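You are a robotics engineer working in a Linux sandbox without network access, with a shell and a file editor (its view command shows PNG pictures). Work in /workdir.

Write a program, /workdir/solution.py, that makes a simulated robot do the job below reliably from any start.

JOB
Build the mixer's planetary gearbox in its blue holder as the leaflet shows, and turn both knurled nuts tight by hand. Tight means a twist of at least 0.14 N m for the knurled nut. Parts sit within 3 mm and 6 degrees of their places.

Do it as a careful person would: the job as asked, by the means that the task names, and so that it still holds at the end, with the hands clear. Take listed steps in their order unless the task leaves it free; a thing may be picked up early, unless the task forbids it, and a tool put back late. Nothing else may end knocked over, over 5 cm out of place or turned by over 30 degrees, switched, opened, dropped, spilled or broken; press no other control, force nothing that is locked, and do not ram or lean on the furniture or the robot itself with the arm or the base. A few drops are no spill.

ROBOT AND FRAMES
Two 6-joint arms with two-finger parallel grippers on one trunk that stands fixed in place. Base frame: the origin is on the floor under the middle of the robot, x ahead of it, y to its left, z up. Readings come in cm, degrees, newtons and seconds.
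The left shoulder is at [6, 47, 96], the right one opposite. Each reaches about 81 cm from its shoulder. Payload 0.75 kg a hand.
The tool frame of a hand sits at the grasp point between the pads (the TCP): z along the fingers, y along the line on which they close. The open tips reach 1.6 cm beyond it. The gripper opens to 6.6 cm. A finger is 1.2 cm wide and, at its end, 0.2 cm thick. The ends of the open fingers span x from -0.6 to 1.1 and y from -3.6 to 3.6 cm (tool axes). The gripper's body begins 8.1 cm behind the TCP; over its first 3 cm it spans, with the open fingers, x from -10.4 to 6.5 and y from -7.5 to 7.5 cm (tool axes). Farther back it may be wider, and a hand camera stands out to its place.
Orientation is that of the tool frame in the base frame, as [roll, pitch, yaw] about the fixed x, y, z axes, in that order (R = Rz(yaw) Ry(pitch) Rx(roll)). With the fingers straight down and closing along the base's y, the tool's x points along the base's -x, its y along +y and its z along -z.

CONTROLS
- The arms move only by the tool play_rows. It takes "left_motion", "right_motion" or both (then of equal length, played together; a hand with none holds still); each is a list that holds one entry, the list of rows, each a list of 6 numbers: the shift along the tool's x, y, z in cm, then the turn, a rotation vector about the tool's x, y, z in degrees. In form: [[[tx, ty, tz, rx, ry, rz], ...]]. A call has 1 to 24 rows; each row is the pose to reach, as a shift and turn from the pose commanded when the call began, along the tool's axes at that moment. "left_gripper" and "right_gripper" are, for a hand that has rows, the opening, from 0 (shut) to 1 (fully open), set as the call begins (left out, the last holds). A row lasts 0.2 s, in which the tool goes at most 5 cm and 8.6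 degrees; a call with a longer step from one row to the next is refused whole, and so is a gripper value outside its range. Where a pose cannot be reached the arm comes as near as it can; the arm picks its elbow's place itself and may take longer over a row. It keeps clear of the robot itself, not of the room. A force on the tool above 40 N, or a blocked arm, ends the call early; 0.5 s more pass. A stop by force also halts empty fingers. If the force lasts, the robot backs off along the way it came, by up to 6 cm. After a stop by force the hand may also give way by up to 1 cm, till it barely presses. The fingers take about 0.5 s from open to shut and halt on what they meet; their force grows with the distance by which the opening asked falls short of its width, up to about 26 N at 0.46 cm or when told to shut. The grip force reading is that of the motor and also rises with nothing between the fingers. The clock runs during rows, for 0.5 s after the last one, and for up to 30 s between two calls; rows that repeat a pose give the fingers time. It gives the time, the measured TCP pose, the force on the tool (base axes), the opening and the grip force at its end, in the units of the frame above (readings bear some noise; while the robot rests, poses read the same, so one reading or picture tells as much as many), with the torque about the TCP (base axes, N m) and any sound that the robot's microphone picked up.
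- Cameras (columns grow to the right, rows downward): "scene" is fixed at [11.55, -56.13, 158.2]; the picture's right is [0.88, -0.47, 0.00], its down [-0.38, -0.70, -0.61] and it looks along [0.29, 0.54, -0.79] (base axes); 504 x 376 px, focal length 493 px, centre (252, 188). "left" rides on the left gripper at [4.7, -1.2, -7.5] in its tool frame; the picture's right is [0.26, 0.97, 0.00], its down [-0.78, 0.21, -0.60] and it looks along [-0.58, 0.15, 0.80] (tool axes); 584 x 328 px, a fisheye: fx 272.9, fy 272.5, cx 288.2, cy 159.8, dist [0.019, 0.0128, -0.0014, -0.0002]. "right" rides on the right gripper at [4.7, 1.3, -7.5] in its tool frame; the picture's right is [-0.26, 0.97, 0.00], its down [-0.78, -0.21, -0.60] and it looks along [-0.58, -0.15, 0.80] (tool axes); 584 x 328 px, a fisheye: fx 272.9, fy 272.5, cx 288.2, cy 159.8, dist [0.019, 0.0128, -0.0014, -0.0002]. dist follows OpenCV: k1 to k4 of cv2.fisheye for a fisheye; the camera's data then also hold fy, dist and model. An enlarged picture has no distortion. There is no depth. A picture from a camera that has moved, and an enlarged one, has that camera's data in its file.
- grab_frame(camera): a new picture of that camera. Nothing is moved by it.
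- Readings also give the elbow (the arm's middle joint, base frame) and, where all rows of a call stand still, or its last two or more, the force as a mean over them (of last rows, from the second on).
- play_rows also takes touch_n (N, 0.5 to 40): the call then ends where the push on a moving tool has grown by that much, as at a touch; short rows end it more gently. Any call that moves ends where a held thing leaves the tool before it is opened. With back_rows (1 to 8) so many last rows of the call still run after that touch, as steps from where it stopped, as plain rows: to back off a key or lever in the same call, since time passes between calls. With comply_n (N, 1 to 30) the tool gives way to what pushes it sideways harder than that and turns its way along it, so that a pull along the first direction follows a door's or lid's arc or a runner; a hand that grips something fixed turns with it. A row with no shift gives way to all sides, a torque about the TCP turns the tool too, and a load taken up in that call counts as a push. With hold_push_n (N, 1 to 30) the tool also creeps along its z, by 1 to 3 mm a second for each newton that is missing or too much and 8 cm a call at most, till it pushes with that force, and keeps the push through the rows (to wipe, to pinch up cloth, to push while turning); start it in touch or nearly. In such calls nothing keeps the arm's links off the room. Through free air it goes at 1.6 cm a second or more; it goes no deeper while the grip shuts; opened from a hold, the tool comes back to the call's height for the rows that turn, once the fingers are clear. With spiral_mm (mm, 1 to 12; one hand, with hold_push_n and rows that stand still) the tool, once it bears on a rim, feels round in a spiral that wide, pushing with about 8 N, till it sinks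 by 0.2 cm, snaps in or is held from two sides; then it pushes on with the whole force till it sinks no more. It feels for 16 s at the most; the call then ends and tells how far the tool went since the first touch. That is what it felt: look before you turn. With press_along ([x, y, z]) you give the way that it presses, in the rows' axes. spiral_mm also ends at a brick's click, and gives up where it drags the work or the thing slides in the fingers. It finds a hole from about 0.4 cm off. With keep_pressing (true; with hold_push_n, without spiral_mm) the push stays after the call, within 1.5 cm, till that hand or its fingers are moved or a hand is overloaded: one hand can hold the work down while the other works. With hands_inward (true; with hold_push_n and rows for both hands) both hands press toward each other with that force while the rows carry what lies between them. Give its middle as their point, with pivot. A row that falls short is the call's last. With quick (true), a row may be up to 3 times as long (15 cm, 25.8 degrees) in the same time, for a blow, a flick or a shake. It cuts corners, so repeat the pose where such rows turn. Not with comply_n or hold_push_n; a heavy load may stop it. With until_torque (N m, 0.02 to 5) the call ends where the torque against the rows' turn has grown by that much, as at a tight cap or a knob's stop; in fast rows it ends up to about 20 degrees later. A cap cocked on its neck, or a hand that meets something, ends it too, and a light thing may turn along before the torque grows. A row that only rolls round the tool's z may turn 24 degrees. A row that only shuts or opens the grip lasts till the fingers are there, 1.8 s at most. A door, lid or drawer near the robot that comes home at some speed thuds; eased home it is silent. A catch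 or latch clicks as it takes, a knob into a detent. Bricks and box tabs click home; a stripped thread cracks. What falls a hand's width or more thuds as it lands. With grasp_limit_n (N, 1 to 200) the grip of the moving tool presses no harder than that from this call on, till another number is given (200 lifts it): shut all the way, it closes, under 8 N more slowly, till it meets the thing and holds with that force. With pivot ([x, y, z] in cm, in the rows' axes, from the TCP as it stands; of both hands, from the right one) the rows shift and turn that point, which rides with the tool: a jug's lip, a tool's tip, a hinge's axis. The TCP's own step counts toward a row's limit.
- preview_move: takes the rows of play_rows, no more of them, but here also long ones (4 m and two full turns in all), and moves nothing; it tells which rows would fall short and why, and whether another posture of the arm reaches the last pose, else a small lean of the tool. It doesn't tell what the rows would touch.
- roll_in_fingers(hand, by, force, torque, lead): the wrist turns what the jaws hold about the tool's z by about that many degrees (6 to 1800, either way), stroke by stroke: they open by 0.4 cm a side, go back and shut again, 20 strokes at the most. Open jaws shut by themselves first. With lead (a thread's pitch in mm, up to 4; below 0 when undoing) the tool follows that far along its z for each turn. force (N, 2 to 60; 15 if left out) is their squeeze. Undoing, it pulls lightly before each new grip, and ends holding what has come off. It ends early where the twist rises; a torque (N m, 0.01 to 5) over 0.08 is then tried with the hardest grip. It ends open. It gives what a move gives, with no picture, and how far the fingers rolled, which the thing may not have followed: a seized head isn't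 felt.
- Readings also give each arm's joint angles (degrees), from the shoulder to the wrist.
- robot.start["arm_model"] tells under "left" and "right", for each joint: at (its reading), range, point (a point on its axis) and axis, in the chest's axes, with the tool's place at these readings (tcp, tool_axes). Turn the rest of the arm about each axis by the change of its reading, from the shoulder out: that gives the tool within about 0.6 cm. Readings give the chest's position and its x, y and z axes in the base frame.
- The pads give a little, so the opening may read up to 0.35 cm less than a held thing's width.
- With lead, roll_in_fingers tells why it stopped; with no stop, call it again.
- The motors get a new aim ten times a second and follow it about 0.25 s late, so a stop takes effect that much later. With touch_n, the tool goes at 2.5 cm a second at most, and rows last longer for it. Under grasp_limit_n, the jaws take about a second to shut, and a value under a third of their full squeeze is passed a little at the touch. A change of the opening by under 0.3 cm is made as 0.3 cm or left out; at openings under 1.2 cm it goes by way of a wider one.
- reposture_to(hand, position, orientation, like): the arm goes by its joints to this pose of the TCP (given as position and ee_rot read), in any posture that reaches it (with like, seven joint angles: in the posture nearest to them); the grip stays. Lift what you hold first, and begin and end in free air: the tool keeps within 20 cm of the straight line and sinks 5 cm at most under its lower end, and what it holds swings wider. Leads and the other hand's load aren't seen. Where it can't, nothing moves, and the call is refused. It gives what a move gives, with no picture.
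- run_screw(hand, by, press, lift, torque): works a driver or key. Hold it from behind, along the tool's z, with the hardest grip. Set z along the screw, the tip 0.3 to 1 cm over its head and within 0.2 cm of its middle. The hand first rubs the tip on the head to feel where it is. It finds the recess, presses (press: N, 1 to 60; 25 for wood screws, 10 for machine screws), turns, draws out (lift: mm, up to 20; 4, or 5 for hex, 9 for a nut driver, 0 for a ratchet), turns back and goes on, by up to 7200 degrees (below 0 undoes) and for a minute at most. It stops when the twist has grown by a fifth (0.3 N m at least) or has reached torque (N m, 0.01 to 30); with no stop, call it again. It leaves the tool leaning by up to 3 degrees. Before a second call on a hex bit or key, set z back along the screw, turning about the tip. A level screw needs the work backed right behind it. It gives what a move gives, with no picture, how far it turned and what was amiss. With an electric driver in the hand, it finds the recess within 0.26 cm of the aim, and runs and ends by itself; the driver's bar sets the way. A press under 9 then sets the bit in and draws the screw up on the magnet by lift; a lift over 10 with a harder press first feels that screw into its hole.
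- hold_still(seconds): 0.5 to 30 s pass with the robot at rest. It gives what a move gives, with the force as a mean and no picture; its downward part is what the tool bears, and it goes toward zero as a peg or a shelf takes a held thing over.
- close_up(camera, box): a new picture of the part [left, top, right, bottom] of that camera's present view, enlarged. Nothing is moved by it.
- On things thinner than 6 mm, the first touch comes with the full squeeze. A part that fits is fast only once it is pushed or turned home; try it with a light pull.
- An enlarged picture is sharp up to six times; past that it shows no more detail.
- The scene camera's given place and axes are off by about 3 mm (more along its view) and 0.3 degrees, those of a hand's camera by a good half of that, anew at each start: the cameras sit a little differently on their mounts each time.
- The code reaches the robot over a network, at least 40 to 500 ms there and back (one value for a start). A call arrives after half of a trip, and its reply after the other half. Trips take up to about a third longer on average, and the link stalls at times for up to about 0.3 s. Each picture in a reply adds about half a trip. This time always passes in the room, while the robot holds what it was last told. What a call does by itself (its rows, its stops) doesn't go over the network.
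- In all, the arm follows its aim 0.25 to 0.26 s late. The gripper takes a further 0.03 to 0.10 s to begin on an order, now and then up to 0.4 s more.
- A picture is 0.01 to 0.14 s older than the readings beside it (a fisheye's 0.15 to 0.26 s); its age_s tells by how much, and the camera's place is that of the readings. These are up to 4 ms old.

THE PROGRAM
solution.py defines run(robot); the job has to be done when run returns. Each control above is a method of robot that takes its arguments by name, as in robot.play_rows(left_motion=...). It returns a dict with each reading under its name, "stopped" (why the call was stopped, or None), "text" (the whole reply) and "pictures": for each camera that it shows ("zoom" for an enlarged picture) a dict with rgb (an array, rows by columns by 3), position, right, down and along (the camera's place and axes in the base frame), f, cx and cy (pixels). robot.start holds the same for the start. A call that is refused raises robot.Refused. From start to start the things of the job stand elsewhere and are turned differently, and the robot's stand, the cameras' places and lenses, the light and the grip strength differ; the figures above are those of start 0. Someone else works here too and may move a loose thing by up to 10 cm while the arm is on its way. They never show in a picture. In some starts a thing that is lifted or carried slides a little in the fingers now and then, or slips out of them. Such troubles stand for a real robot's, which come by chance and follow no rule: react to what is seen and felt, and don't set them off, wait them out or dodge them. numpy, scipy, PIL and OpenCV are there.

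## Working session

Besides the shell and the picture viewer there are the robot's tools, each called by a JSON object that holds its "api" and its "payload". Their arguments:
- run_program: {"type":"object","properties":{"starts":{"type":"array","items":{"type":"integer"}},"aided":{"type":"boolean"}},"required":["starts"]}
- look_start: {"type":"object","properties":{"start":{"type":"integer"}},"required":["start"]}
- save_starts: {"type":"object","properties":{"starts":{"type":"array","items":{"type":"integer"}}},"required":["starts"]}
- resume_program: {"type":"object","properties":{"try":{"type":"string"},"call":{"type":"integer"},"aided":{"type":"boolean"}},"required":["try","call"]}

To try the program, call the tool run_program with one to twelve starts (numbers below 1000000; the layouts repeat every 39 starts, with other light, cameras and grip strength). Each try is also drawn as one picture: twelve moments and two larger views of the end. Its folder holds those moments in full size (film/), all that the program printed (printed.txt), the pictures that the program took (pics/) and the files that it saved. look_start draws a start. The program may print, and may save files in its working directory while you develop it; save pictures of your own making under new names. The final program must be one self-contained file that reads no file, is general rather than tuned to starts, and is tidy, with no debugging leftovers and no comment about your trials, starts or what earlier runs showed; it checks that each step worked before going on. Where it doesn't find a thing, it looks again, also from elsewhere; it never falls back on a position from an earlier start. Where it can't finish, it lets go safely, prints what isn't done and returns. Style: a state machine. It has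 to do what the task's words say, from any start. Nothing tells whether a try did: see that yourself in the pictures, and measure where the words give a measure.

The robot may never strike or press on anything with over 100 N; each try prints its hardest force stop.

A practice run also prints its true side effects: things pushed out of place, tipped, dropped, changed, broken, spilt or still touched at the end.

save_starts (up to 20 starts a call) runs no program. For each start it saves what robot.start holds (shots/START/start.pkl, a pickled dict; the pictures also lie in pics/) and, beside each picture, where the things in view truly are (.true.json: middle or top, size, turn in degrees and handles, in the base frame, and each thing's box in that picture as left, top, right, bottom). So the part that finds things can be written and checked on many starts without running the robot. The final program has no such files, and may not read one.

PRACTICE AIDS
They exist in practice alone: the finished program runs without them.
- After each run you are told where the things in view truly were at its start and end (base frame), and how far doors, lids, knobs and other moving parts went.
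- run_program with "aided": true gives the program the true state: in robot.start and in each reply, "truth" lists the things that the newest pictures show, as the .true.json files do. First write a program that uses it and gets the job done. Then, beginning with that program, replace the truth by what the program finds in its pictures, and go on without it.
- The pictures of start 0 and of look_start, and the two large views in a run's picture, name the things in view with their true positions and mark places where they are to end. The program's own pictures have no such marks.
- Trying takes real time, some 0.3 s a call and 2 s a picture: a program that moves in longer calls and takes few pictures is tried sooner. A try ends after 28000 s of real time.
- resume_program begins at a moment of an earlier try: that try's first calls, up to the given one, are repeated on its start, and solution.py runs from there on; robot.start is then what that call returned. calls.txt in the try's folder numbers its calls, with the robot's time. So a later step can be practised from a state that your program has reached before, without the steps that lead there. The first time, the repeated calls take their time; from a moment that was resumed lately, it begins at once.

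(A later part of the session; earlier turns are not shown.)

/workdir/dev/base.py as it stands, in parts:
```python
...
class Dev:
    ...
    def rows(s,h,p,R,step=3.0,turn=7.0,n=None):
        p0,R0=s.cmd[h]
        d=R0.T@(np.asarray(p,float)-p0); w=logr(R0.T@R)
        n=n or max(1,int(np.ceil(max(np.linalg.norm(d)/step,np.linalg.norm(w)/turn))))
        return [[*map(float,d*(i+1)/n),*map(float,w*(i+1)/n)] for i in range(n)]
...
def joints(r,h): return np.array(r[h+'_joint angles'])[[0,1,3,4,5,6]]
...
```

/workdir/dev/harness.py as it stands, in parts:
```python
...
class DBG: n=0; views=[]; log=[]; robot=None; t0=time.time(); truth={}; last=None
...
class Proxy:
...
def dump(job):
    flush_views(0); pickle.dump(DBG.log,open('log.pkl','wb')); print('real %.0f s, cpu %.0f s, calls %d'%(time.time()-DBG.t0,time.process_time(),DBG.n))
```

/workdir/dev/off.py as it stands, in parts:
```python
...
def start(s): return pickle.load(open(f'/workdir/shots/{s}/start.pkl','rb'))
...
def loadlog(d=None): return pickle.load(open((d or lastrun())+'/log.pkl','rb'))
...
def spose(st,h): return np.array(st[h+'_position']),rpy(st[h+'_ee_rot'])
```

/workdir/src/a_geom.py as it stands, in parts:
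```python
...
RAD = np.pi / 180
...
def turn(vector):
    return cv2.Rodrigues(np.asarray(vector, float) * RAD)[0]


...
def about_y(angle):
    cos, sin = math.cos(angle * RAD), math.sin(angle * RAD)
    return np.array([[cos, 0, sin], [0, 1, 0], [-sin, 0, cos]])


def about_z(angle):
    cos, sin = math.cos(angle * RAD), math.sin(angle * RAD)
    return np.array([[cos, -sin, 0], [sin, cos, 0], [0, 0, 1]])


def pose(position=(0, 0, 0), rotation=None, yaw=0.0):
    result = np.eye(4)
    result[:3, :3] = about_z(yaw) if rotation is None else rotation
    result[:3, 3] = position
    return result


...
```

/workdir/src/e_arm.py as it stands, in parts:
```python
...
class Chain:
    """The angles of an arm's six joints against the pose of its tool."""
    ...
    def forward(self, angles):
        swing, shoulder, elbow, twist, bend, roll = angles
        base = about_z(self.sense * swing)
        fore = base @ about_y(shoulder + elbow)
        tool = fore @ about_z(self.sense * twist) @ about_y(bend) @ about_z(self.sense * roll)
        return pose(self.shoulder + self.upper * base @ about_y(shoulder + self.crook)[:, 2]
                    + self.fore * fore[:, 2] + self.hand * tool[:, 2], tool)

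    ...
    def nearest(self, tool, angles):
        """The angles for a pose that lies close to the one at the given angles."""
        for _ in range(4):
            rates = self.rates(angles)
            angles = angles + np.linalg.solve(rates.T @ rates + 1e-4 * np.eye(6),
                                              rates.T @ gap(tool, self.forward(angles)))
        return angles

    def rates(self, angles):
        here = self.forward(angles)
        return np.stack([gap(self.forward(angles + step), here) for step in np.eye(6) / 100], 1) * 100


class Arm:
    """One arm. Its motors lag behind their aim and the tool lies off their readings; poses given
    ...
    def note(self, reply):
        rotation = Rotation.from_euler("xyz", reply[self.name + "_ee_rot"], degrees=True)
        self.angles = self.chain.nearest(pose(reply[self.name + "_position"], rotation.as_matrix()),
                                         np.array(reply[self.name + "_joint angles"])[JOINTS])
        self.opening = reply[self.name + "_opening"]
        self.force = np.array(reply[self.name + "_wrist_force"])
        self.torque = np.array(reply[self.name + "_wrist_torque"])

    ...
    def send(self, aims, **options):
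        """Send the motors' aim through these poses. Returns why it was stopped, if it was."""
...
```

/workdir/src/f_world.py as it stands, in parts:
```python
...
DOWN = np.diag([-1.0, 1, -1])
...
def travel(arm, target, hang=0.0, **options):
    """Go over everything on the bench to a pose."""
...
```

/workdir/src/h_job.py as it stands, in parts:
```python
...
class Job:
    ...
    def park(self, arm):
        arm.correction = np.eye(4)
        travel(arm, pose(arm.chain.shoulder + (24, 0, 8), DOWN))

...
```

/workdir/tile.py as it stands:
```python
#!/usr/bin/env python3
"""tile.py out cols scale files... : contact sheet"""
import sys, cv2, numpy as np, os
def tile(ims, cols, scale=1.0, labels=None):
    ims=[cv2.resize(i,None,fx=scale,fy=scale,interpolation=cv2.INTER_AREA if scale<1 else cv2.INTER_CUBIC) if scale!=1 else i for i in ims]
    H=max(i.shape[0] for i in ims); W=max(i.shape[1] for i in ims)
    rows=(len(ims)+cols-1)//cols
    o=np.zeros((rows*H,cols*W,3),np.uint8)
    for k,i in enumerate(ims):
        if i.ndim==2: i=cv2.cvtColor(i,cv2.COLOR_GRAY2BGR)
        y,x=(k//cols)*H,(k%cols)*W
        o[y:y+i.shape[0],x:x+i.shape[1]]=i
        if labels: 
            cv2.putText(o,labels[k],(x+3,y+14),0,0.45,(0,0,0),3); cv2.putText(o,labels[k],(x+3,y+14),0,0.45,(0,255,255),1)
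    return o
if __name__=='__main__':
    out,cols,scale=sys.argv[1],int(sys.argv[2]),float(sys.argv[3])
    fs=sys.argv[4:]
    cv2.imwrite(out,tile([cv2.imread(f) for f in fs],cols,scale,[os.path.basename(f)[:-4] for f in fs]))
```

```bash
cd /workdir; cat > sheet <<'E'
#!/bin/sh
# sheet RUN cols scale n n n
d=$(ls -d /workdir/runs/$1_*); c=$2; s=$3; shift 3; f=""; for n in "$@"; do f="$f $d/dbg_$(printf %04d $n).jpg"; done
python3 /workdir/tile.py /workdir/v/a.png $c $s $f
E
chmod +x sheet; head -22 runs/012_start1/printed.txt; ./sheet 012 3 .6 40 46 48 50 52 54
```

```text
4: [45.69 -4.37 74.  ]
16
6: holder left 0.84 [-0.51 -1.4   0.38 -0.34 -2.97 -1.84]
7: fingers 0.80 [0.14 0.08 0.21]
9: holder left 0.81 [-0.07  0.18 -0.25  0.33  0.05  0.22]
11: holder left 0.85 [ 0.13 -0.07  0.04 -0.36 -0.66  0.04]
13: holder left 0.80 [-0.19  0.09  0.   -0.09  0.03 -0.04]
16: holder left 0.78 [ 0.14 -0.21  0.12 -0.07 -0.23  0.1 ]
18: holder left 0.83 [ 0.21 -0.13  0.06  0.21 -0.27  0.19]
19: fingers 0.80 [0.2  0.1  0.04]
23: holder left 0.81 [-0.05 -0.29  0.09 -0.12 -0.28  0.05]
23: [-1.17 -0.64  0.21  2.36  2.45  0.04] [44.76 -4.44 73.99] 0.43
27: holder right 0.82 [ 0.21 -1.68 -0.76 -0.29  3.82 -4.32]
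28: fingers 0.72 [ 0.1   0.08 -0.37]
30: holder right 0.85 [ 0.03 -0.2  -0.24 -0.73  0.29 -0.37]
32: holder right 0.82 [0.01 0.16 0.05 0.02 0.64 0.29]
34: holder right 0.82 [ 0.04  0.02  0.08 -0.06  0.44  0.01]
37: holder right 0.68 [ 0.1   0.06 -0.05  0.06  0.1  -0.08]
39: holder right 0.81 [ 0.11  0.03  0.07  0.04 -0.06 -0.05]
40: fingers 0.77 [ 0.1   0.08 -0.37]
44: holder right 0.81 [ 0.12  0.05  0.14 -0.12 -0.04  0.1 ]
44: [ 1.55  0.43 -0.17 -2.38 -2.67 -2.12] [45.42 -3.94 74.  ] 1.01
```

View /workdir/v/a.png

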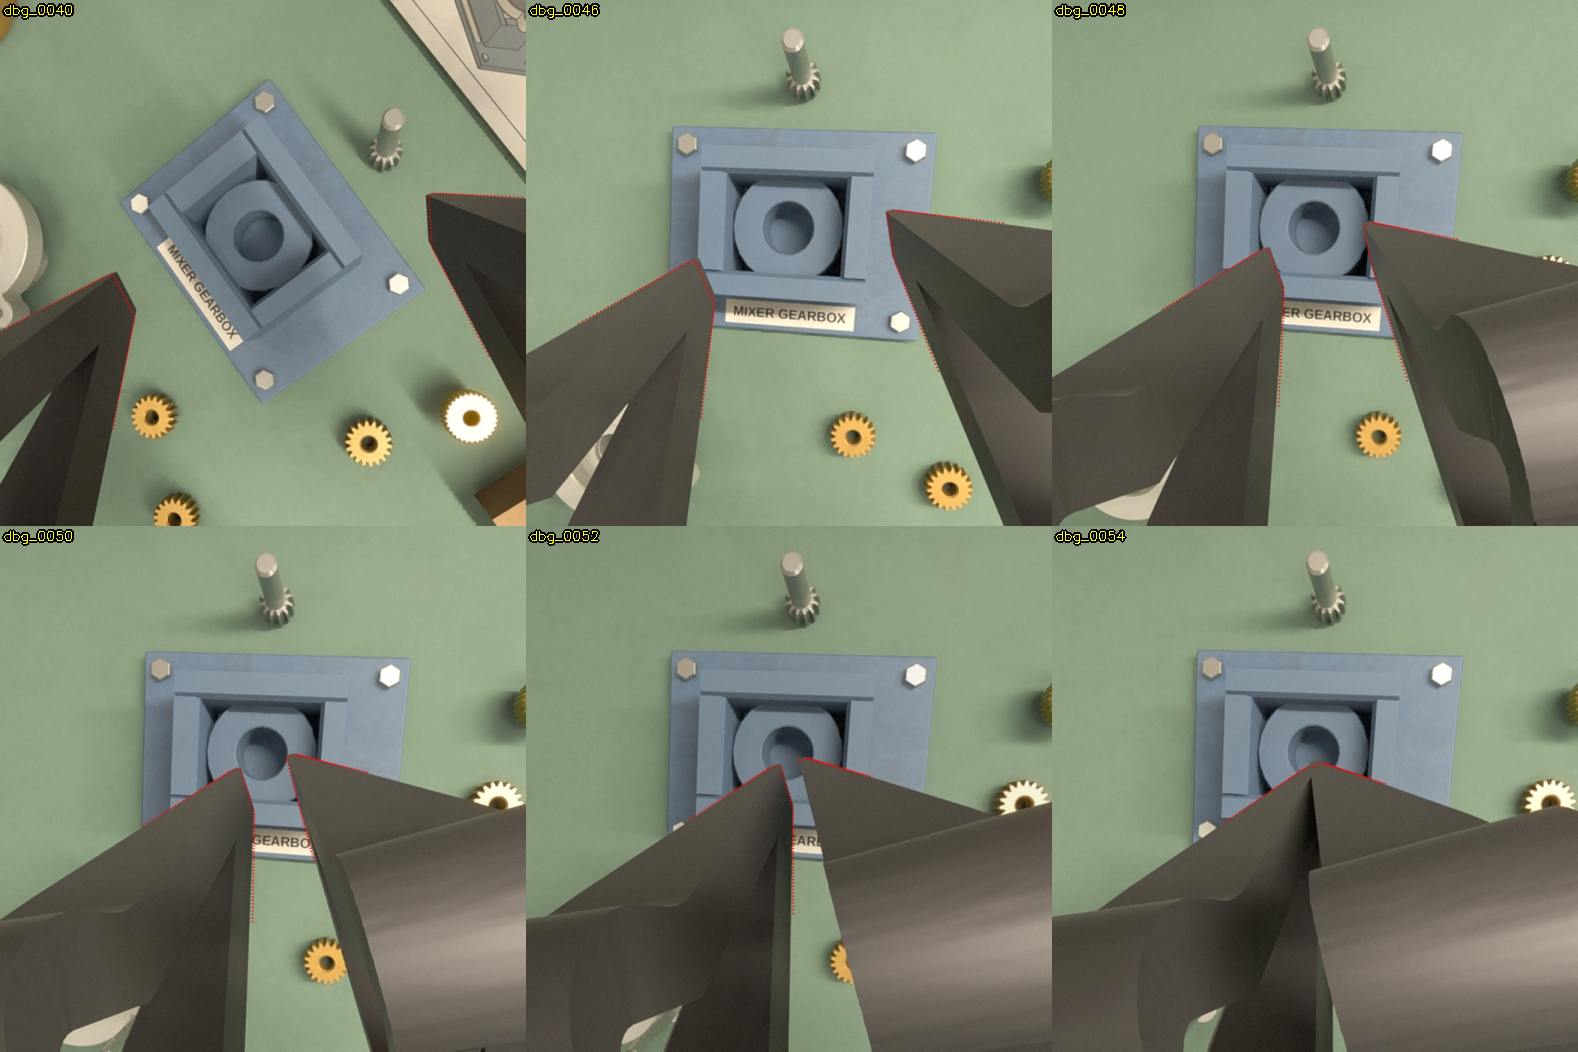

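```bash
cd /workdir; cat >> dev/harness.py <<'E'
_follow=Arm.follow
def _f(s,path,learn=0.5,**k):
    q0=s.angles.copy(); lg=s.lags.copy()
    try: return _follow(s,path,learn,**k)
    finally: DBG.log.append(dict(follow=DBG.n,arm=s.name,q0=q0,goal=np.array(path[-1]),q=s.angles.copy(),lead=s.chain.nearest(s.aim,s.angles)-s.angles,lags=lg,rising=s.rising.copy(),force=s.force,n=len(path)))
Arm.follow=_f
E
cat > /tmp/t.py <<'E'
exec(open('/workdir/dev/lib.py').read())
np.set_printoptions(precision=2)
L=loadlog('runs/012_start1'); S=start(1); h='right'
C=Chain(S['arm_model'][h],np.array(S['chest position'])); aim=None
def rd(r): return C.nearest(pose(*spose(r,h)),joints(r,h))
aim=C.forward(rd(S)); pq=None
for l in L:
    if l.get('name')=='play_rows' and h+'_motion' in l['args']:
        row=l['args'][h+'_motion'][0][-1]; aim=aim@pose(row[:3],turn(row[3:])); q=rd(l['r']); qa=C.nearest(aim,q)
        if l['n']>56: print(l['n'],len(l['args'][h+'_motion'][0]),'dq',q-pq,'lead',qa-q,l['r'][h+'_wrist_force'])
        pq=q
print(q)
E
python3 /tmp/t.py; ./sheet 012 3 .6 60 63 71 73 86 94
```

```text
57 24 dq [  1.75   2.   -11.84  14.55  11.97 124.95] lead [ 0.21  0.32 -0.26  0.43 -0.18  0.08] [-4.9, -6.9, -0.5]
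58 24 dq [  2.21   7.14 -14.53  17.74  14.46 155.69] lead [ 0.27  0.01 -0.01  0.49 -0.2   0.47] [-5.5, -8.6, -0.8]
59 3 dq [0.02 2.97 0.08 0.34 0.01 2.01] lead [ 0.27  0.15 -0.24  0.35 -0.05  0.22] [-5.4, -7.6, 0.4]
61 1 dq [ 0.01  0.04 -0.07 -0.    0.03  0.02] lead [ 0.25  0.11 -0.17  0.35 -0.08  0.2 ] [-4.2, -7.2, 0.6]
62 9 dq [ 0.17  6.56  0.94  0.58 -8.1  -1.87] lead [ 0.09  0.4   0.3   0.59 -0.3  -0.41] [1.2, 2.1, 2.4]
64 2 dq [-0.18  1.16 -0.1   0.31 -0.43 -0.31] lead [-0.14 -0.05  0.53  0.44 -0.6  -0.17] [-4.6, -5.4, 2.2]
65 3 dq [-0.13 -0.05  0.06  0.16 -0.19  0.17] lead [-0.03 -1.75  0.62  0.33 -0.64 -0.  ] [5.6, 7.4, -3.0]
66 2 dq [ 0.06 -0.16 -0.03 -0.12 -0.05 -0.17] lead [ 0.24 -1.79  0.79  0.24 -0.72 -0.2 ] [7.5, 9.4, -4.2]
67 2 dq [ 0.14 -0.17  0.94 -0.24 -1.51  0.06] lead [ 0.13 -1.62  0.36  0.5  -0.15 -0.25] [6.6, 10.2, -3.0]
68 1 dq [ 0.1   0.03 -0.15 -0.02  0.11  0.12] lead [ 0.03 -1.65  0.52  0.52 -0.25 -0.37] [5.0, 8.2, -0.1]
69 1 dq [-0.01 -0.07  0.12  0.29 -0.06 -0.28] lead [ 0.05 -1.58  0.39  0.24 -0.19 -0.1 ] [5.8, 8.2, -0.2]
70 8 dq [-0.03 -3.86 -2.01 -0.49  6.34  0.85] lead [ 0.04 -2.41  0.53  0.44 -0.47 -0.26] [0.2, 0.9, -5.3]
72 14 dq [-13.76  -0.2   -7.41   3.83  10.07 -26.01] lead [ 0.01 -0.2   0.13  0.3  -0.02 -0.24] [-8.8, -8.6, -1.0]
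74 8 dq [ 0.03  3.23  2.34  0.39 -5.86 -1.28] lead [-0.05  0.06  0.73  0.42 -0.4   0.01] [1.1, 1.7, 0.8]
75 2 dq [ 0.    0.43  0.1  -0.01 -0.32  0.32] lead [-0.03 -0.    0.75  0.48 -0.38 -0.17] [2.0, 1.8, 1.9]
76 2 dq [ 0.17  0.26  0.09  0.   -0.1   0.12] lead [ 0.06 -0.26  0.72  0.51 -0.28 -0.34] [-4.1, -4.8, -0.4]
77 2 dq [-0.06  0.2  -0.77  0.11  0.71  0.  ] lead [-0.17 -0.46  0.49  0.42 -0.25 -0.4 ] [-8.0, -7.7, -0.1]
78 3 dq [-0.14 -0.22  0.19  0.18 -0.04 -0.41] lead [-0.07 -2.16  1.09  0.12 -0.71 -0.08] [10.8, 10.2, -4.3]
79 2 dq [ 0.01 -0.08  0.25 -0.15 -0.2   0.14] lead [ 0.16 -2.16  1.07  0.21 -0.73 -0.09] [11.7, 10.1, -3.6]
81 2 dq [-0.01 -0.15  0.44  0.03 -0.43 -0.08] lead [ 0.29 -2.01  1.01 -0.1  -0.63  0.19] [11.7, 9.6, -4.0]
82 2 dq [ 0.25 -0.06  0.4  -0.61 -0.26  0.45] lead [ 0.12 -1.95  0.88  0.36 -0.63 -0.14] [3.7, 3.1, -3.9]
83 2 dq [-0.07  0.03 -0.09  0.47 -0.05 -0.27] lead [-0.07 -1.98  0.96  0.15 -0.7   0.  ] [9.6, 9.1, -4.5]
84 2 dq [-0.03 -0.06  0.4  -0.05 -0.42  0.03] lead [-0.05 -1.91  0.58  0.04 -0.29  0.07] [10.1, 9.1, -3.8]
85 2 dq [-0.01  0.03 -0.14 -0.09  0.17  0.05] lead [ 0.2  -1.96  0.26  0.06 -0.19  0.05] [6.6, 5.9, -5.2]
87 2 dq [ 0.04 -0.08  0.02 -0.08 -0.02  0.08] lead [-0.15 -1.99  0.59  0.44 -0.57 -0.26] [2.0, 1.4, -4.8]
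88 2 dq [-0.08 -0.02  0.19  0.28 -0.46 -0.44] lead [-0.09 -1.96  1.    0.27 -0.97  0.01] [10.0, 9.0, -3.3]
89 3 dq [-0.12 -0.08  0.41  0.02 -0.79  0.2 ] lead [ 0.02  0.44 -0.18  0.24 -0.04 -0.09] [-0.8, -0.1, 0.0]
91 1 dq [ 0.02  0.31 -0.13 -0.01  0.24  0.01] lead [-0.    0.13 -0.05  0.24 -0.28 -0.1 ] [-7.3, -7.6, 0.3]
92 10 dq [-0.08 -3.63 -2.93 -0.52  6.41  1.14] lead [ 0.06 -1.98  0.28  0.22 -0.21 -0.14] [1.1, 2.5, -3.5]
93 1 dq [ 0.   -0.07  0.04 -0.08 -0.04  0.03] lead [ 0.06 -1.9   0.24  0.3  -0.17 -0.17] [0.4, 0.9, -4.5]
[ 43.05  47.28  55.08  10.29  72.27 133.75]
```

View /workdir/v/a.png

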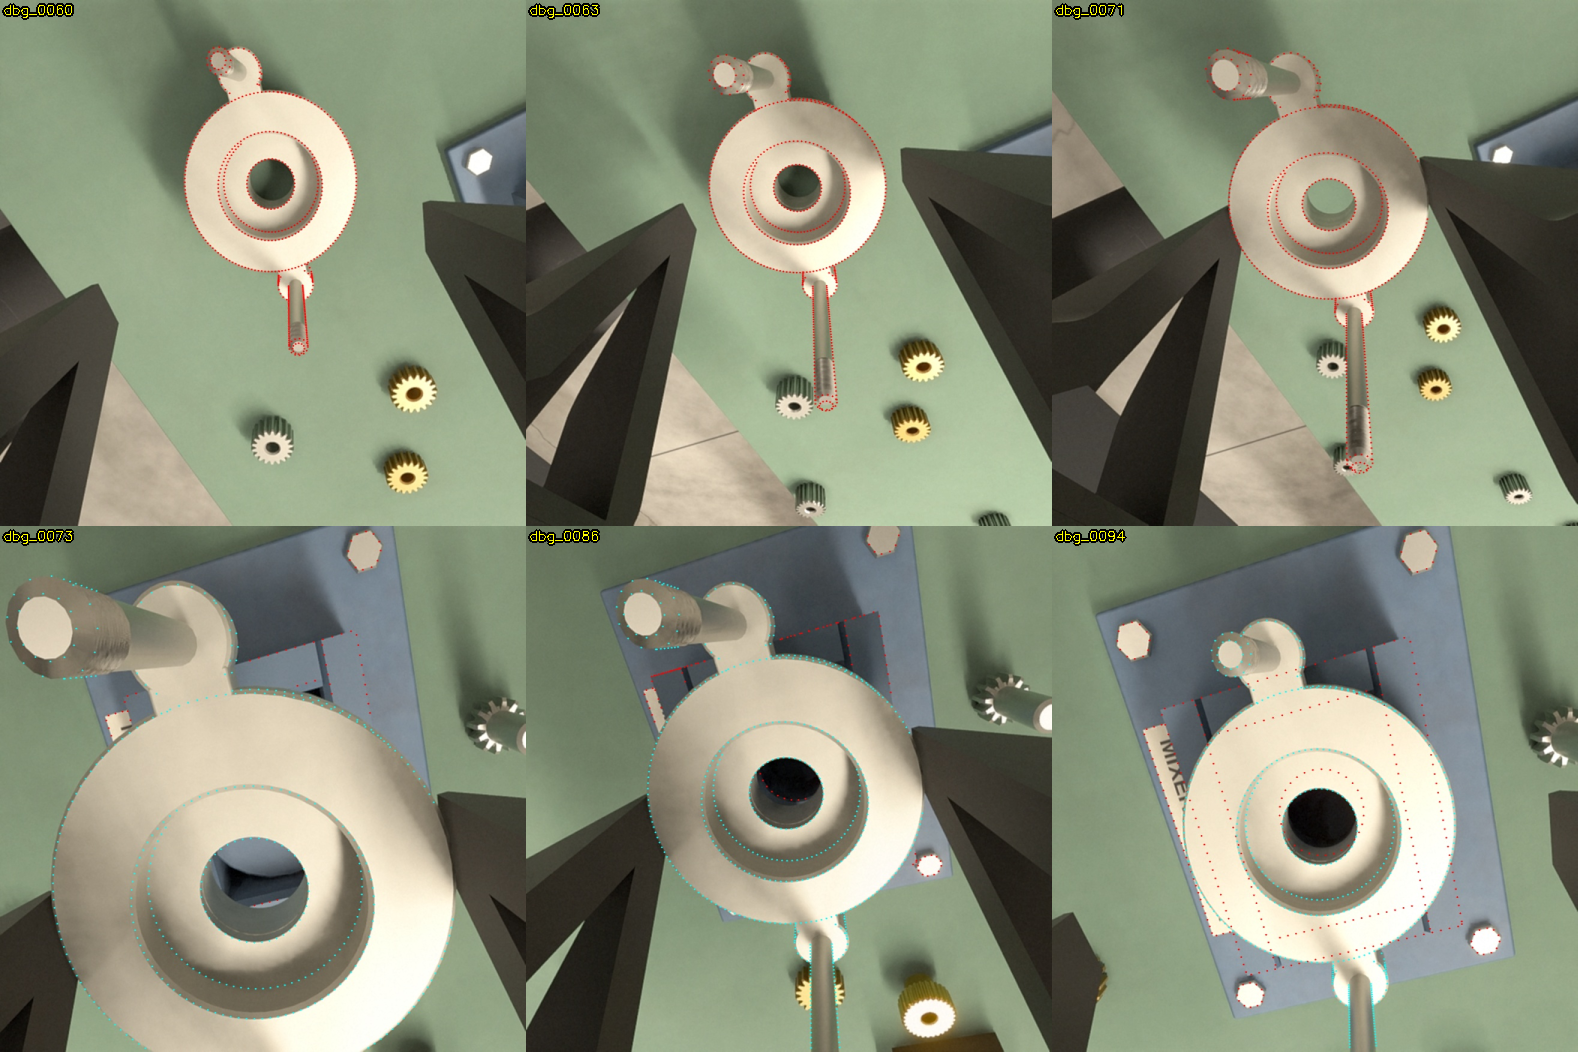

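```bash
cd /workdir; cat > /tmp/t.py <<'E'
exec(open('/workdir/dev/lib.py').read())
np.set_printoptions(precision=2)
h='right'
def rd(r): return C.nearest(pose(*spose(r,h)),joints(r,h))
def tau(r,q):
    J=C.rates(q); W=np.r_[np.array(r[h+'_wrist_force'])/100/RAD,r[h+'_wrist_torque']]; return J.T@W
D=loadlog('runs/009_start1'); S=D['start']; C=Chain(S['arm_model'][h],np.array(S['chest position']))
A=[];T=[];Q=[];QA=[]
for l in D['log'][8:]:
    if l['name']!='play_rows': continue
    r=l['state']; q=rd(r); qa=C.nearest(pose(*l['cmd'][h]),q); A.append(qa-q); T.append(tau(r,q)); Q.append(q); QA.append(qa)
A,T,Q,QA=map(np.array,(A,T,Q,QA))
for j in range(6): print(j,'lead',np.percentile(A[:,j],[2,50,98]),'tau',np.percentile(T[:,j],[2,50,98]),'corr %.2f'%np.corrcoef(A[:,j],T[:,j])[0,1],'slope %.2f'%np.polyfit(A[:,j],T[:,j],1)[0])
for i in list(range(0,14))+list(range(56,70))+list(range(112,126)): print(i,'dqa',QA[i+1]-QA[i],'dq',Q[i+1]-Q[i],'tau',T[i+1])
E
python3 /tmp/t.py
```

```text
0 lead [-0.5  -0.22 -0.  ] tau [-0.68 -0.06  0.58] corr -0.10 slope -0.30
1 lead [-2.04 -0.71 -0.18] tau [-1.38 -0.22  1.47] corr -0.59 slope -1.03
2 lead [-0.88 -0.44 -0.11] tau [-1.41 -0.02  2.17] corr -0.53 slope -2.62
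3 lead [0.32 1.11 3.02] tau [-0.1   0.    0.11] corr -0.08 slope -0.01
4 lead [-0.57 -0.05  0.37] tau [-0.56  0.04  1.04] corr -0.14 slope -0.27
5 lead [-3.48 -1.37 -0.32] tau [-0.07  0.    0.09] corr -0.10 slope -0.01
0 dqa [ 0.1 -0.   0.  -0.  -0.   0. ] dq [ 0.14 -0.02  0.03 -0.21 -0.01  0.31] tau [ 0.1  -1.44 -1.09  0.06 -0.47  0.04]
1 dqa [ 0.1 -0.   0.  -0.  -0.   0. ] dq [ 0.05  0.04 -0.04  0.51  0.09 -0.6 ] tau [ 0.21 -0.99 -0.77 -0.03 -0.25 -0.04]
2 dqa [ 0.1  0.  -0.   0.   0.  -0. ] dq [ 0.17 -0.05  0.11  0.16 -0.07 -0.09] tau [-0.44 -1.18 -0.89 -0.05 -0.25  0.02]
3 dqa [-0.1  0.  -0.   0.   0.  -0. ] dq [ 0.01  0.02  0.03 -0.02 -0.05  0.03] tau [-0.32 -0.62 -0.19 -0.08 -0.04 -0.03]
4 dqa [-0.1 -0.   0.  -0.  -0.   0. ] dq [ 0.02  0.03 -0.07  0.01  0.14 -0.16] tau [ 0.07 -0.85 -0.37 -0.06 -0.1  -0.05]
5 dqa [-0.1  0.  -0.   0.   0.  -0. ] dq [-0.12  0.01  0.04  0.31 -0.05 -0.47] tau [ 0.73 -0.53  0.16  0.03  0.14 -0.06]
6 dqa [-0.1 -0.   0.  -0.  -0.   0. ] dq [-0.01  0.06 -0.03 -0.13  0.08  0.37] tau [ 0.1  -0.26  0.55  0.08  0.2   0.06]
7 dqa [-0.1  0.  -0.  -0.   0.   0. ] dq [-0.2  -0.01 -0.03  0.3   0.13 -0.45] tau [ 0.54 -0.15  0.99  0.04  0.44 -0.04]
8 dqa [-0.1  0.  -0.   0.   0.  -0. ] dq [-0.16  0.06 -0.04  0.09 -0.02 -0.14] tau [ 0.16 -0.16  0.99  0.01  0.49 -0.02]
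9 dqa [-0.1 -0.   0.  -0.  -0.   0. ] dq [-0.07 -0.02 -0.03 -0.56  0.17  0.71] tau [-0.41 -0.33  0.78  0.03  0.44  0.06]
10 dqa [-0.1 -0.  -0.   0.   0.  -0. ] dq [-0.02  0.01  0.   -0.1  -0.01 -0.  ] tau [ 0.29 -0.37 -0.14  0.01  0.04 -0.02]
11 dqa [-0.1 -0.  -0.   0.   0.  -0. ] dq [-0.06  0.02  0.06 -0.19 -0.07  0.12] tau [-0.2  -1.33 -1.32 -0.1  -0.42 -0.05]
12 dqa [-0.1  0.  -0.   0.   0.  -0. ] dq [-0.15 -0.    0.03  0.21 -0.03 -0.32] tau [ 0.28 -0.37 -0.59 -0.02 -0.14 -0.04]
13 dqa [-0.1  0.  -0.   0.   0.  -0. ] dq [-0.11  0.02  0.01  0.15 -0.04 -0.23] tau [ 0.55 -0.19  0.77  0.01  0.49 -0.05]
56 dqa [ 0.   -0.    0.25  0.   -0.   -0.  ] dq [-0.02 -0.    0.27  0.82 -0.09 -0.6 ] tau [ 0.1  -1.38 -0.96 -0.02 -0.36 -0.03]
57 dqa [ 0.   -0.    0.25  0.   -0.   -0.  ] dq [ 0.03 -0.    0.25 -0.81  0.07  0.78] tau [-0.5  -1.17 -1.47 -0.   -0.56  0.06]
58 dqa [ 0.   -0.    0.25  0.   -0.   -0.  ] dq [-0.03  0.06  0.36  0.05 -0.12 -0.07] tau [-0.42 -1.15 -1.28 -0.03 -0.42  0.04]
59 dqa [-0.    0.   -0.25 -0.    0.    0.  ] dq [ 0.03 -0.02  0.12  0.12  0.1   0.01] tau [-0.2   0.01  1.31 -0.07  0.58 -0.05]
60 dqa [-0.    0.   -0.25 -0.    0.    0.  ] dq [-0.05  0.06 -0.48  0.29  0.52 -0.4 ] tau [-0.23  0.6   1.87 -0.04  0.81 -0.02]
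61 dqa [-0.    0.   -0.25 -0.    0.    0.  ] dq [ 0.07 -0.03  0.02 -0.43 -0.28  0.46] tau [ 0.1  -0.31  0.72  0.08  0.58  0.06]
62 dqa [-0.    0.   -0.25 -0.    0.    0.  ] dq [-0.02  0.02 -0.39  0.02  0.06 -0.04] tau [-0.2   0.02  1.73 -0.06  0.81 -0.04]
63 dqa [-0.    0.   -0.25 -0.    0.    0.  ] dq [ 0.02  0.02 -0.47  0.02  0.35 -0.01] tau [-0.23  0.28  1.98 -0.05  0.92 -0.04]
64 dqa [-0.    0.   -0.25 -0.    0.    0.  ] dq [-0.05  0.01 -0.05  0.27 -0.27 -0.3 ] tau [-0.5  -0.27  0.85  0.01  0.63  0.05]
65 dqa [-0.    0.   -0.25 -0.    0.    0.  ] dq [ 0.02  0.03 -0.22 -0.31  0.    0.31] tau [-0.28  0.61  2.02 -0.01  0.95  0.01]
66 dqa [-0.    0.   -0.25 -0.    0.    0.  ] dq [-0.03  0.03 -0.43  0.6   0.28 -0.59] tau [ 0.49  0.23  1.59  0.05  0.85 -0.03]
67 dqa [-0.    0.   -0.25 -0.    0.    0.  ] dq [ 0.04  0.02  0.01 -0.27 -0.33  0.37] tau [0.04 0.15 1.82 0.06 1.04 0.02]
68 dqa [-0.    0.   -0.25 -0.    0.    0.  ] dq [-0.02 -0.03 -0.49  0.15  0.11 -0.25] tau [-0.13  0.26  1.79  0.03  0.81  0.03]
69 dqa [-0.    0.   -0.25 -0.    0.    0.  ] dq [-0.    0.02 -0.1  -0.34 -0.31  0.32] tau [-0.06 -0.52 -0.51  0.03 -0.06  0.04]
112 dqa [-0.   0.  -0.  -0.   0.3  0. ] dq [-0.03 -0.01  0.05  0.43 -0.05 -0.51] tau [ 0.08 -0.61 -0.43 -0.03 -0.12 -0.04]
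113 dqa [-0.   0.  -0.  -0.   0.3  0. ] dq [ 0.03 -0.01  0.02  0.17  0.39 -0.04] tau [ 0.1   0.47  1.36 -0.02  0.55 -0.05]
114 dqa [-0.   0.  -0.  -0.   0.3  0. ] dq [-0.04  0.03 -0.1   0.28  0.47 -0.38] tau [-0.7   0.31  0.61 -0.03  0.17  0.05]
115 dqa [ 0.  -0.   0.   0.  -0.3 -0. ] dq [ 0.01  0.02 -0.05 -0.24  0.14  0.22] tau [-0.25  0.09  0.92  0.02  0.38  0.04]
116 dqa [ 0.  -0.   0.   0.  -0.3 -0. ] dq [ 0.03 -0.03  0.1  -0.52 -0.46  0.6 ] tau [ 0.59 -0.7  -0.46  0.11 -0.05  0.03]
117 dqa [ 0.  -0.   0.   0.  -0.3 -0. ] dq [-0.    0.01 -0.04  0.01  0.03 -0.01] tau [ 0.25  0.02  1.02 -0.01  0.54 -0.04]
118 dqa [ 0.  -0.   0.   0.  -0.3 -0. ] dq [ 0.02  0.   -0.06 -0.32 -0.13  0.31] tau [-0.35  0.34  0.51  0.05  0.34  0.07]
119 dqa [ 0.  -0.   0.   0.  -0.3 -0. ] dq [-0.06  0.    0.06  1.4  -0.71 -1.76] tau [ 0.02 -0.86 -1.   -0.03 -0.3  -0.01]
120 dqa [ 0.  -0.   0.   0.  -0.3 -0. ] dq [ 0.03  0.01 -0.02 -0.18  0.02  0.28] tau [ 0.35 -0.05  0.53  0.02  0.35 -0.03]
121 dqa [ 0.  -0.   0.   0.  -0.3 -0. ] dq [-0.01 -0.02  0.02 -0.83 -0.07  1.27] tau [-0.3  -0.26  0.76  0.08  0.56  0.09]
122 dqa [ 0.  -0.   0.   0.  -0.3 -0. ] dq [-0.03  0.02 -0.14  1.11 -0.21 -1.57] tau [ 0.88 -0.08  0.46  0.05  0.38 -0.06]
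123 dqa [ 0.  -0.   0.   0.  -0.3 -0. ] dq [ 0.04  0.04 -0.01 -0.83 -0.31  1.23] tau [-0.09  0.12  0.42  0.02  0.35  0.02]
124 dqa [ 0.  -0.   0.   0.  -0.3 -0. ] dq [ 0.03 -0.03  0.05 -0.08 -0.32 -0.24] tau [-0.33 -0.49 -0.46 -0.08 -0.06 -0.03]
125 dqa [ 0.  -0.   0.   0.  -0.3 -0. ] dq [-0.02  0.   -0.04  0.85 -0.68 -0.73] tau [ 0.42 -0.73 -0.71  0.01 -0.16 -0.03]
```

```bash
cd /workdir; cat > dev/t2.py <<'E'
def run(robot):
    robot=Proxy(robot); job=Job(robot); arm=job.arms[1]
    try:
        job.park(job.arms[0])
        T=pose([44,-8,86],about_z(215)@about_y(33)@DOWN); travel(arm,T); print(arm.angles)
        def show(tag,rows,n,**k):
            out=[]
            for i in range(n):
                r=robot.play_rows(right_motion=[rows(i)],**k); arm.note(r); out.append(np.r_[arm.angles,arm.force[0]])
            out=np.array(out); print(tag,'J5',out[:,3]-out[0,3],'\n    J4',out[:,2]-out[0,2],'\n    Fx',out[:,6])
        Z=[0.]*6
        show('zero',lambda i:[Z],8)
        show('zero x6',lambda i:[Z]*6,6)
        show('1e-4',lambda i:[[1e-4*(-1)**i,0,0,0,0,0]],10)
        show('.01',lambda i:[[.01*(-1)**i,0,0,0,0,0]],10)
        show('.05',lambda i:[[.05*(-1)**i,0,0,0,0,0]],10)
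        show('.2',lambda i:[[.2*(-1)**i,0,0,0,0,0]],10)
        show('.05 x6',lambda i:[[.05*(-1)**i,0,0,0,0,0]]*6,10)
        show('back',lambda i:[[.3,0,0,0,0,0],Z],10)
        show('back x4',lambda i:[[.3,0,0,0,0,0],Z,Z,Z,Z],10)
        show('roll',lambda i:[[0,0,0,0,0,2],Z],10)
        print(robot.preview_move(right_motion=[[[0,0,1,0,0,0]]])['text'])
    except Exception: traceback.print_exc()
    finally: dump(job)
E
./mk harness t2
```

```text
(no output)
```

{"api": "run_program", "payload": {"starts": [1]}}

```text
start 1: the program ran to its end; ended at 113 s after 98 calls; force stops 0; side effects: none; picture: runs/013_start1/film.png
truly, at the start (base frame, cm): gearbox housing middle [35.1, 2.9, 77.8], turned -102.0 degrees; large ball bearing middle [44.6, 24.8, 74.4], turned -134.0 degrees; output carrier middle [37.1, -40.6, 77.0], turned 153.0 degrees; black planet carrier middle [48.2, -28.5, 77.3], turned -90.0 degrees; motor pinion middle [51.2, -4.5, 75.9], turned 167.0 degrees; steel planet gear middle [29.9, -7.4, 74.6], turned -117.0 degrees; steel planet gear middle [36.7, -24.3, 74.6], turned 77.0 degrees; steel planet gear middle [39.8, -32.7, 74.6], turned -87.0 degrees; steel planet gear middle [26.6, -16.4, 74.6], turned -68.0 degrees; bronze planet gear middle [36.6, -7.6, 74.5], turned 61.0 degrees; bronze planet gear middle [34.7, -11.9, 74.5], turned -2.0 degrees; bronze planet gear middle [43.7, -13.8, 74.5], turned 20.0 degrees; tall black ring gear middle [32.6, 23.1, 75.0], turned -164.0 degrees; short bronze ring gear middle [40.2, 13.6, 74.7], turned -173.0 degrees; gearbox end cover middle [53.7, 24.8, 74.8], turned 125.0 degrees; small ball bearing middle [58.0, -35.4, 74.4], turned 52.0 degrees
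truly, at the end (base frame, cm): gearbox housing middle [35.1, 2.9, 77.8], turned -102.0 degrees; large ball bearing middle [44.6, 24.8, 74.4], turned -134.0 degrees; output carrier middle [37.1, -40.6, 77.0], turned 153.0 degrees; black planet carrier middle [48.2, -28.5, 77.3], turned -90.0 degrees; motor pinion middle [51.2, -4.5, 75.9], turned 167.0 degrees; steel planet gear middle [29.9, -7.4, 74.6], turned -117.0 degrees; steel planet gear middle [36.7, -24.3, 74.6], turned 77.0 degrees; steel planet gear middle [39.8, -32.7, 74.6], turned -87.0 degrees; steel planet gear middle [26.6, -16.4, 74.6], turned -68.0 degrees; bronze planet gear middle [36.6, -7.6, 74.5], turned 61.0 degrees; bronze planet gear middle [34.7, -11.9, 74.5], turned -2.0 degrees; bronze planet gear middle [43.7, -13.8, 74.5], turned 20.0 degrees; tall black ring gear middle [32.6, 23.1, 75.0], turned -164.0 degrees; short bronze ring gear middle [40.2, 13.6, 74.7], turned -173.0 degrees; gearbox end cover middle [53.7, 24.8, 74.8], turned 125.0 degrees; small ball bearing middle [58.0, -35.4, 74.4], turned 52.0 degrees
[  48.32   27.17   96.92  -18.74   23.99 -152.48]
zero J5 [ 0.    0.11  0.02  0.15  0.11  0.06  0.02 -0.27] 
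    J4 [0.   0.04 0.13 0.09 0.12 0.19 0.21 0.22] 
    Fx [ 1.2  0.2  1.2  0.  -0.2  1.3  0.  -0.2]
zero x6 J5 [0.   0.07 0.19 0.12 0.08 0.04] 
    J4 [0.   0.07 0.01 0.06 0.12 0.15] 
    Fx [-0.4 -0.4  0.1 -0.6  0.  -0.7]
1e-4 J5 [ 0.   -0.01  0.14  0.13  0.17  0.14  0.13  0.13  0.26  0.24] 
    J4 [ 0.    0.   -0.06 -0.06 -0.13 -0.11 -0.1  -0.1  -0.09 -0.06] 
    Fx [-0.9  0.3 -0.5 -1.4  0.1 -0.4 -0.7 -1.  -0.2 -1. ]
.01 J5 [ 0.    0.13  0.09  0.09  0.06 -0.09 -0.1  -0.1  -0.12 -0.14] 
    J4 [0.   0.02 0.08 0.06 0.08 0.05 0.05 0.05 0.03 0.06] 
    Fx [ 1.   0.2 -0.8 -0.7 -0.8 -0.9 -0.9 -1.1 -0.2 -0.8]
.05 J5 [0.   0.13 0.09 0.05 0.05 0.06 0.06 0.06 0.05 0.03] 
    J4 [0.   0.03 0.06 0.08 0.08 0.05 0.05 0.02 0.   0.01] 
    Fx [-1.5  1.   0.   1.2 -2.8 -2.2 -2.2 -2.1 -4.3 -2.8]
.2 J5 [ 0.    0.03  0.17  0.11  0.07 -0.19 -0.03 -0.22 -0.23 -0.21] 
    J4 [ 0.   -0.05 -0.06 -0.14 -0.14 -0.09 -0.19 -0.11 -0.13 -0.12] 
    Fx [-4.  -0.6 -4.5 -0.3 -4.1  0.6 -2.8 -0.6 -3.1  2.1]
.05 x6 J5 [ 0.   -0.04  0.06  0.04 -0.11 -0.12 -0.15 -0.17 -0.18 -0.18] 
    J4 [0.   0.05 0.08 0.06 0.09 0.09 0.11 0.12 0.13 0.11] 
    Fx [ 1.2  0.2 -1.5 -1.1 -0.1 -1.1 -0.3 -0.6 -0.3 -0.6]
back J5 [ 0.    0.   -0.   -0.12 -0.23  0.14 -0.07 -0.22 -0.25 -0.08] 
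    J4 [ 0.    0.    0.    0.05  0.02  0.07  0.01  0.02  0.02 -0.02] 
    Fx [ 0.8  0.1 -1.  -0.3  0.9 -1.1  0.   0.9 -1.9 -1. ]
back x4 J5 [ 0.   -0.39 -0.15 -0.31 -0.09 -0.34 -0.16 -0.05 -0.14 -0.16] 
    J4 [ 0.   -0.01  0.02  0.04  0.1   0.08  0.02  0.01 -0.02 -0.03] 
    Fx [ 0.6  3.2 -0.5  0.4  2.4  0.9  0.3 -1.6  2.   1.7]
roll J5 [ 0.   -0.19  0.11  0.36 -0.12  0.59  0.1  -0.04  0.88 -0.21] 
    J4 [ 0.   -0.11 -0.09 -0.1  -0.08 -0.11 -0.07 -0.07 -0.11 -0.16] 
    Fx [-1.8 -1.5  0.  -2.9  1.4  0.5  0.3  1.3 -2.7 -0.3]
98: !! preview_move ['every row is in reach']
every row is in reach
real 58 s, cpu 1 s, calls 98
```

```bash
cd /workdir; cat > dev/t2.py <<'E'
def run(robot):
    robot=Proxy(robot); job=Job(robot); arm=job.arms[1]; C=arm.chain
    try:
        job.park(job.arms[0])
        q0=np.array([43.,38,55,10,76,30]); travel(arm,C.forward(q0)); qa=q0.copy()
        def go(tag,qs):
            a=arm.angles; arm.send([C.forward(q) for q in qs])
            W=np.r_[arm.force/100/RAD,arm.torque]; t=C.rates(arm.angles).T@W
            print('%-8s'%tag,'dq',(arm.angles-a)[[1,2,4]],'lead',(qs[-1]-arm.angles)[[1,2,4]],'tau',t[[1,2,4]])
        e=np.array([0,1.,0,0,0,0])
        go('start',[qa]*3)
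        for still in (0,0,8):
            for d in (-3,3):
                qa=qa+d*e; go('jump %d'%d,[qa]*(1+still))
                for i in range(3): go(' zero',[qa])
        for d in (-3,3):
            go('ramp %d'%d,[qa+d*e*k/8 for k in range(1,9)]); qa=qa+d*e
            for i in range(2): go(' zero',[qa])
        for i in range(6): qa=qa+.2*e; go('step',[qa])
        w=np.array([0,.5,-1,0,.5,0])
        for d in (1,1,-1,-1,-1): qa=qa+d*w; go('weak %d'%d,[qa]); go(' zero',[qa])
    except Exception: traceback.print_exc()
    finally: dump(job)
E
./mk harness t2
```

```text
(no output)
```

{"api": "run_program", "payload": {"starts": [1]}}

```text
start 1: the program ran to its end; ended at 50 s after 49 calls; force stops 0; side effects: none; picture: runs/014_start1/film.png
truly, at the start (base frame, cm): gearbox housing middle [35.1, 2.9, 77.8], turned -102.0 degrees; large ball bearing middle [44.6, 24.8, 74.4], turned -134.0 degrees; output carrier middle [37.1, -40.6, 77.0], turned 153.0 degrees; black planet carrier middle [48.2, -28.5, 77.3], turned -90.0 degrees; motor pinion middle [51.2, -4.5, 75.9], turned 167.0 degrees; steel planet gear middle [29.9, -7.4, 74.6], turned -117.0 degrees; steel planet gear middle [36.7, -24.3, 74.6], turned 77.0 degrees; steel planet gear middle [39.8, -32.7, 74.6], turned -87.0 degrees; steel planet gear middle [26.6, -16.4, 74.6], turned -68.0 degrees; bronze planet gear middle [36.6, -7.6, 74.5], turned 61.0 degrees; bronze planet gear middle [34.7, -11.9, 74.5], turned -2.0 degrees; bronze planet gear middle [43.7, -13.8, 74.5], turned 20.0 degrees; tall black ring gear middle [32.6, 23.1, 75.0], turned -164.0 degrees; short bronze ring gear middle [40.2, 13.6, 74.7], turned -173.0 degrees; gearbox end cover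 middle [53.7, 24.8, 74.8], turned 125.0 degrees; small ball bearing middle [58.0, -35.4, 74.4], turned 52.0 degrees
truly, at the end (base frame, cm): gearbox housing middle [35.1, 2.9, 77.8], turned -102.0 degrees; large ball bearing middle [44.6, 24.8, 74.4], turned -134.0 degrees; output carrier middle [37.1, -40.6, 77.0], turned 153.0 degrees; black planet carrier middle [48.2, -28.5, 77.3], turned -90.0 degrees; motor pinion middle [51.2, -4.5, 75.9], turned 167.0 degrees; steel planet gear middle [29.9, -7.4, 74.6], turned -117.0 degrees; steel planet gear middle [36.7, -24.3, 74.6], turned 77.0 degrees; steel planet gear middle [39.8, -32.7, 74.6], turned -87.0 degrees; steel planet gear middle [26.6, -16.4, 74.6], turned -68.0 degrees; bronze planet gear middle [36.6, -7.6, 74.5], turned 61.0 degrees; bronze planet gear middle [34.7, -11.9, 74.5], turned -2.0 degrees; bronze planet gear middle [43.7, -13.8, 74.5], turned 20.0 degrees; tall black ring gear middle [32.6, 23.1, 75.0], turned -164.0 degrees; short bronze ring gear middle [40.2, 13.6, 74.7], turned -173.0 degrees; gearbox end cover middle [53.7, 24.8, 74.8], turned 125.0 degrees; small ball bearing middle [58.0, -35.4, 74.4], turned 52.0 degrees
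]
 zero    dq [ 0. -0.  0.] lead [-0.67  1.57 -0.92] tau [0.68 2.21 1.7 ]
jump -3  dq [-1.39 -0.01  0.03] lead [-2.27  1.58 -0.96] tau [ 0.03 -1.86 -1.72]
 zero    dq [-0.   -0.06  0.06] lead [-2.27  1.63 -1.01] tau [ 0.11 -1.9  -1.79]
 zero    dq [-0.   -0.04  0.04] lead [-2.27  1.67 -1.05] tau [ 0.11 -1.75 -1.69]
 zero    dq [ 0.04 -0.1   0.06] lead [-2.31  1.78 -1.11] tau [ 0.18 -1.43 -1.4 ]
jump 3   dq [ 1.09  0.28 -0.25] lead [-0.4   1.49 -0.86] tau [-0.36  0.46  0.64]
 zero    dq [ 0.    0.02 -0.02] lead [-0.4   1.48 -0.84] tau [-0.33  0.39  0.55]
 zero    dq [ 0.02 -0.   -0.02] lead [-0.42  1.48 -0.82] tau [-0.21  0.67  0.76]
 zero    dq [ 0.    0.02 -0.02] lead [-0.42  1.46 -0.8 ] tau [-0.47  0.32  0.57]
ramp -3  dq [-1.61  0.74 -0.23] lead [-1.81  0.72 -0.57] tau [-0.55 -3.22 -2.72]
 zero    dq [-0.   -0.02  0.02] lead [-1.81  0.74 -0.59] tau [ 0.6  -1.83 -2.05]
 zero    dq [-0.02 -0.    0.02] lead [-1.79  0.74 -0.61] tau [ 0.1  -1.86 -1.8 ]
ramp 3   dq [ 0.94  0.77 -0.68] lead [ 0.27 -0.02  0.06] tau [-0.16  0.76  0.82]
 zero    dq [ 0.    0.02 -0.02] lead [ 0.27 -0.04  0.08] tau [-0.68  0.49  0.87]
 zero    dq [ 0.02 -0.02 -0.01] lead [ 0.25 -0.02  0.09] tau [-0.45  0.58  0.8 ]
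step     dq [ 0.12  0.01 -0.  ] lead [ 0.33 -0.04  0.09] tau [-0.51  0.49  0.75]
step     dq [0.1  0.03 0.  ] lead [ 0.43 -0.07  0.09] tau [0.18 1.17 1.04]
step     dq [ 0.19 -0.12  0.08] lead [0.44 0.05 0.  ] tau [-1.05 -0.52  0.14]
step     dq [0.14 0.01 0.  ] lead [0.49 0.04 0.  ] tau [-0.76 -0.16  0.32]
step     dq [ 0.22  0.01 -0.11] lead [0.47 0.03 0.12] tau [-1.03 -0.35  0.23]
step     dq [ 0.78 -0.26  0.65] lead [-0.11  0.29 -0.53] tau [1.33 3.11 2.23]
weak 1   dq [ 0.3  -0.62  0.34] lead [ 0.1  -0.08 -0.37] tau [1.55 3.12 2.12]
 zero    dq [ 0.04 -0.06 -0.  ] lead [ 0.05 -0.02 -0.37] tau [1.11 2.77 2.02]
weak 1   dq [ 0.56 -1.35  0.69] lead [-0.01  0.33 -0.56] tau [0.72 2.77 2.24]
 zero    dq [ 0.04 -0.07  0.03] lead [-0.05  0.4  -0.59] tau [1.18 2.76 1.99]
weak -1  dq [-0.04  0.09 -0.05] lead [-0.51  1.31 -1.04] tau [-1.39 -1.62 -0.78]
 zero    dq [-0.02  0.05 -0.03] lead [-0.49  1.26 -1.01] tau [-1.54 -1.52 -0.59]
weak -1  dq [ 0.06  0.62 -0.47] lead [-1.05  1.64 -1.04] tau [-1.2  -1.77 -1.01]
 zero    dq [-0.02  0.07 -0.05] lead [-1.03  1.57 -0.99] tau [-1.09 -1.62 -0.93]
weak -1  dq [-0.1   1.34 -0.43] lead [-1.44  1.23 -1.07] tau [-0.55 -2.63 -2.15]
 zero    dq [ 0.02  0.12 -0.24] lead [-1.46  1.12 -0.82] tau [-0.61 -2.19 -1.66]
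real 27 s, cpu 1 s, calls 49
```

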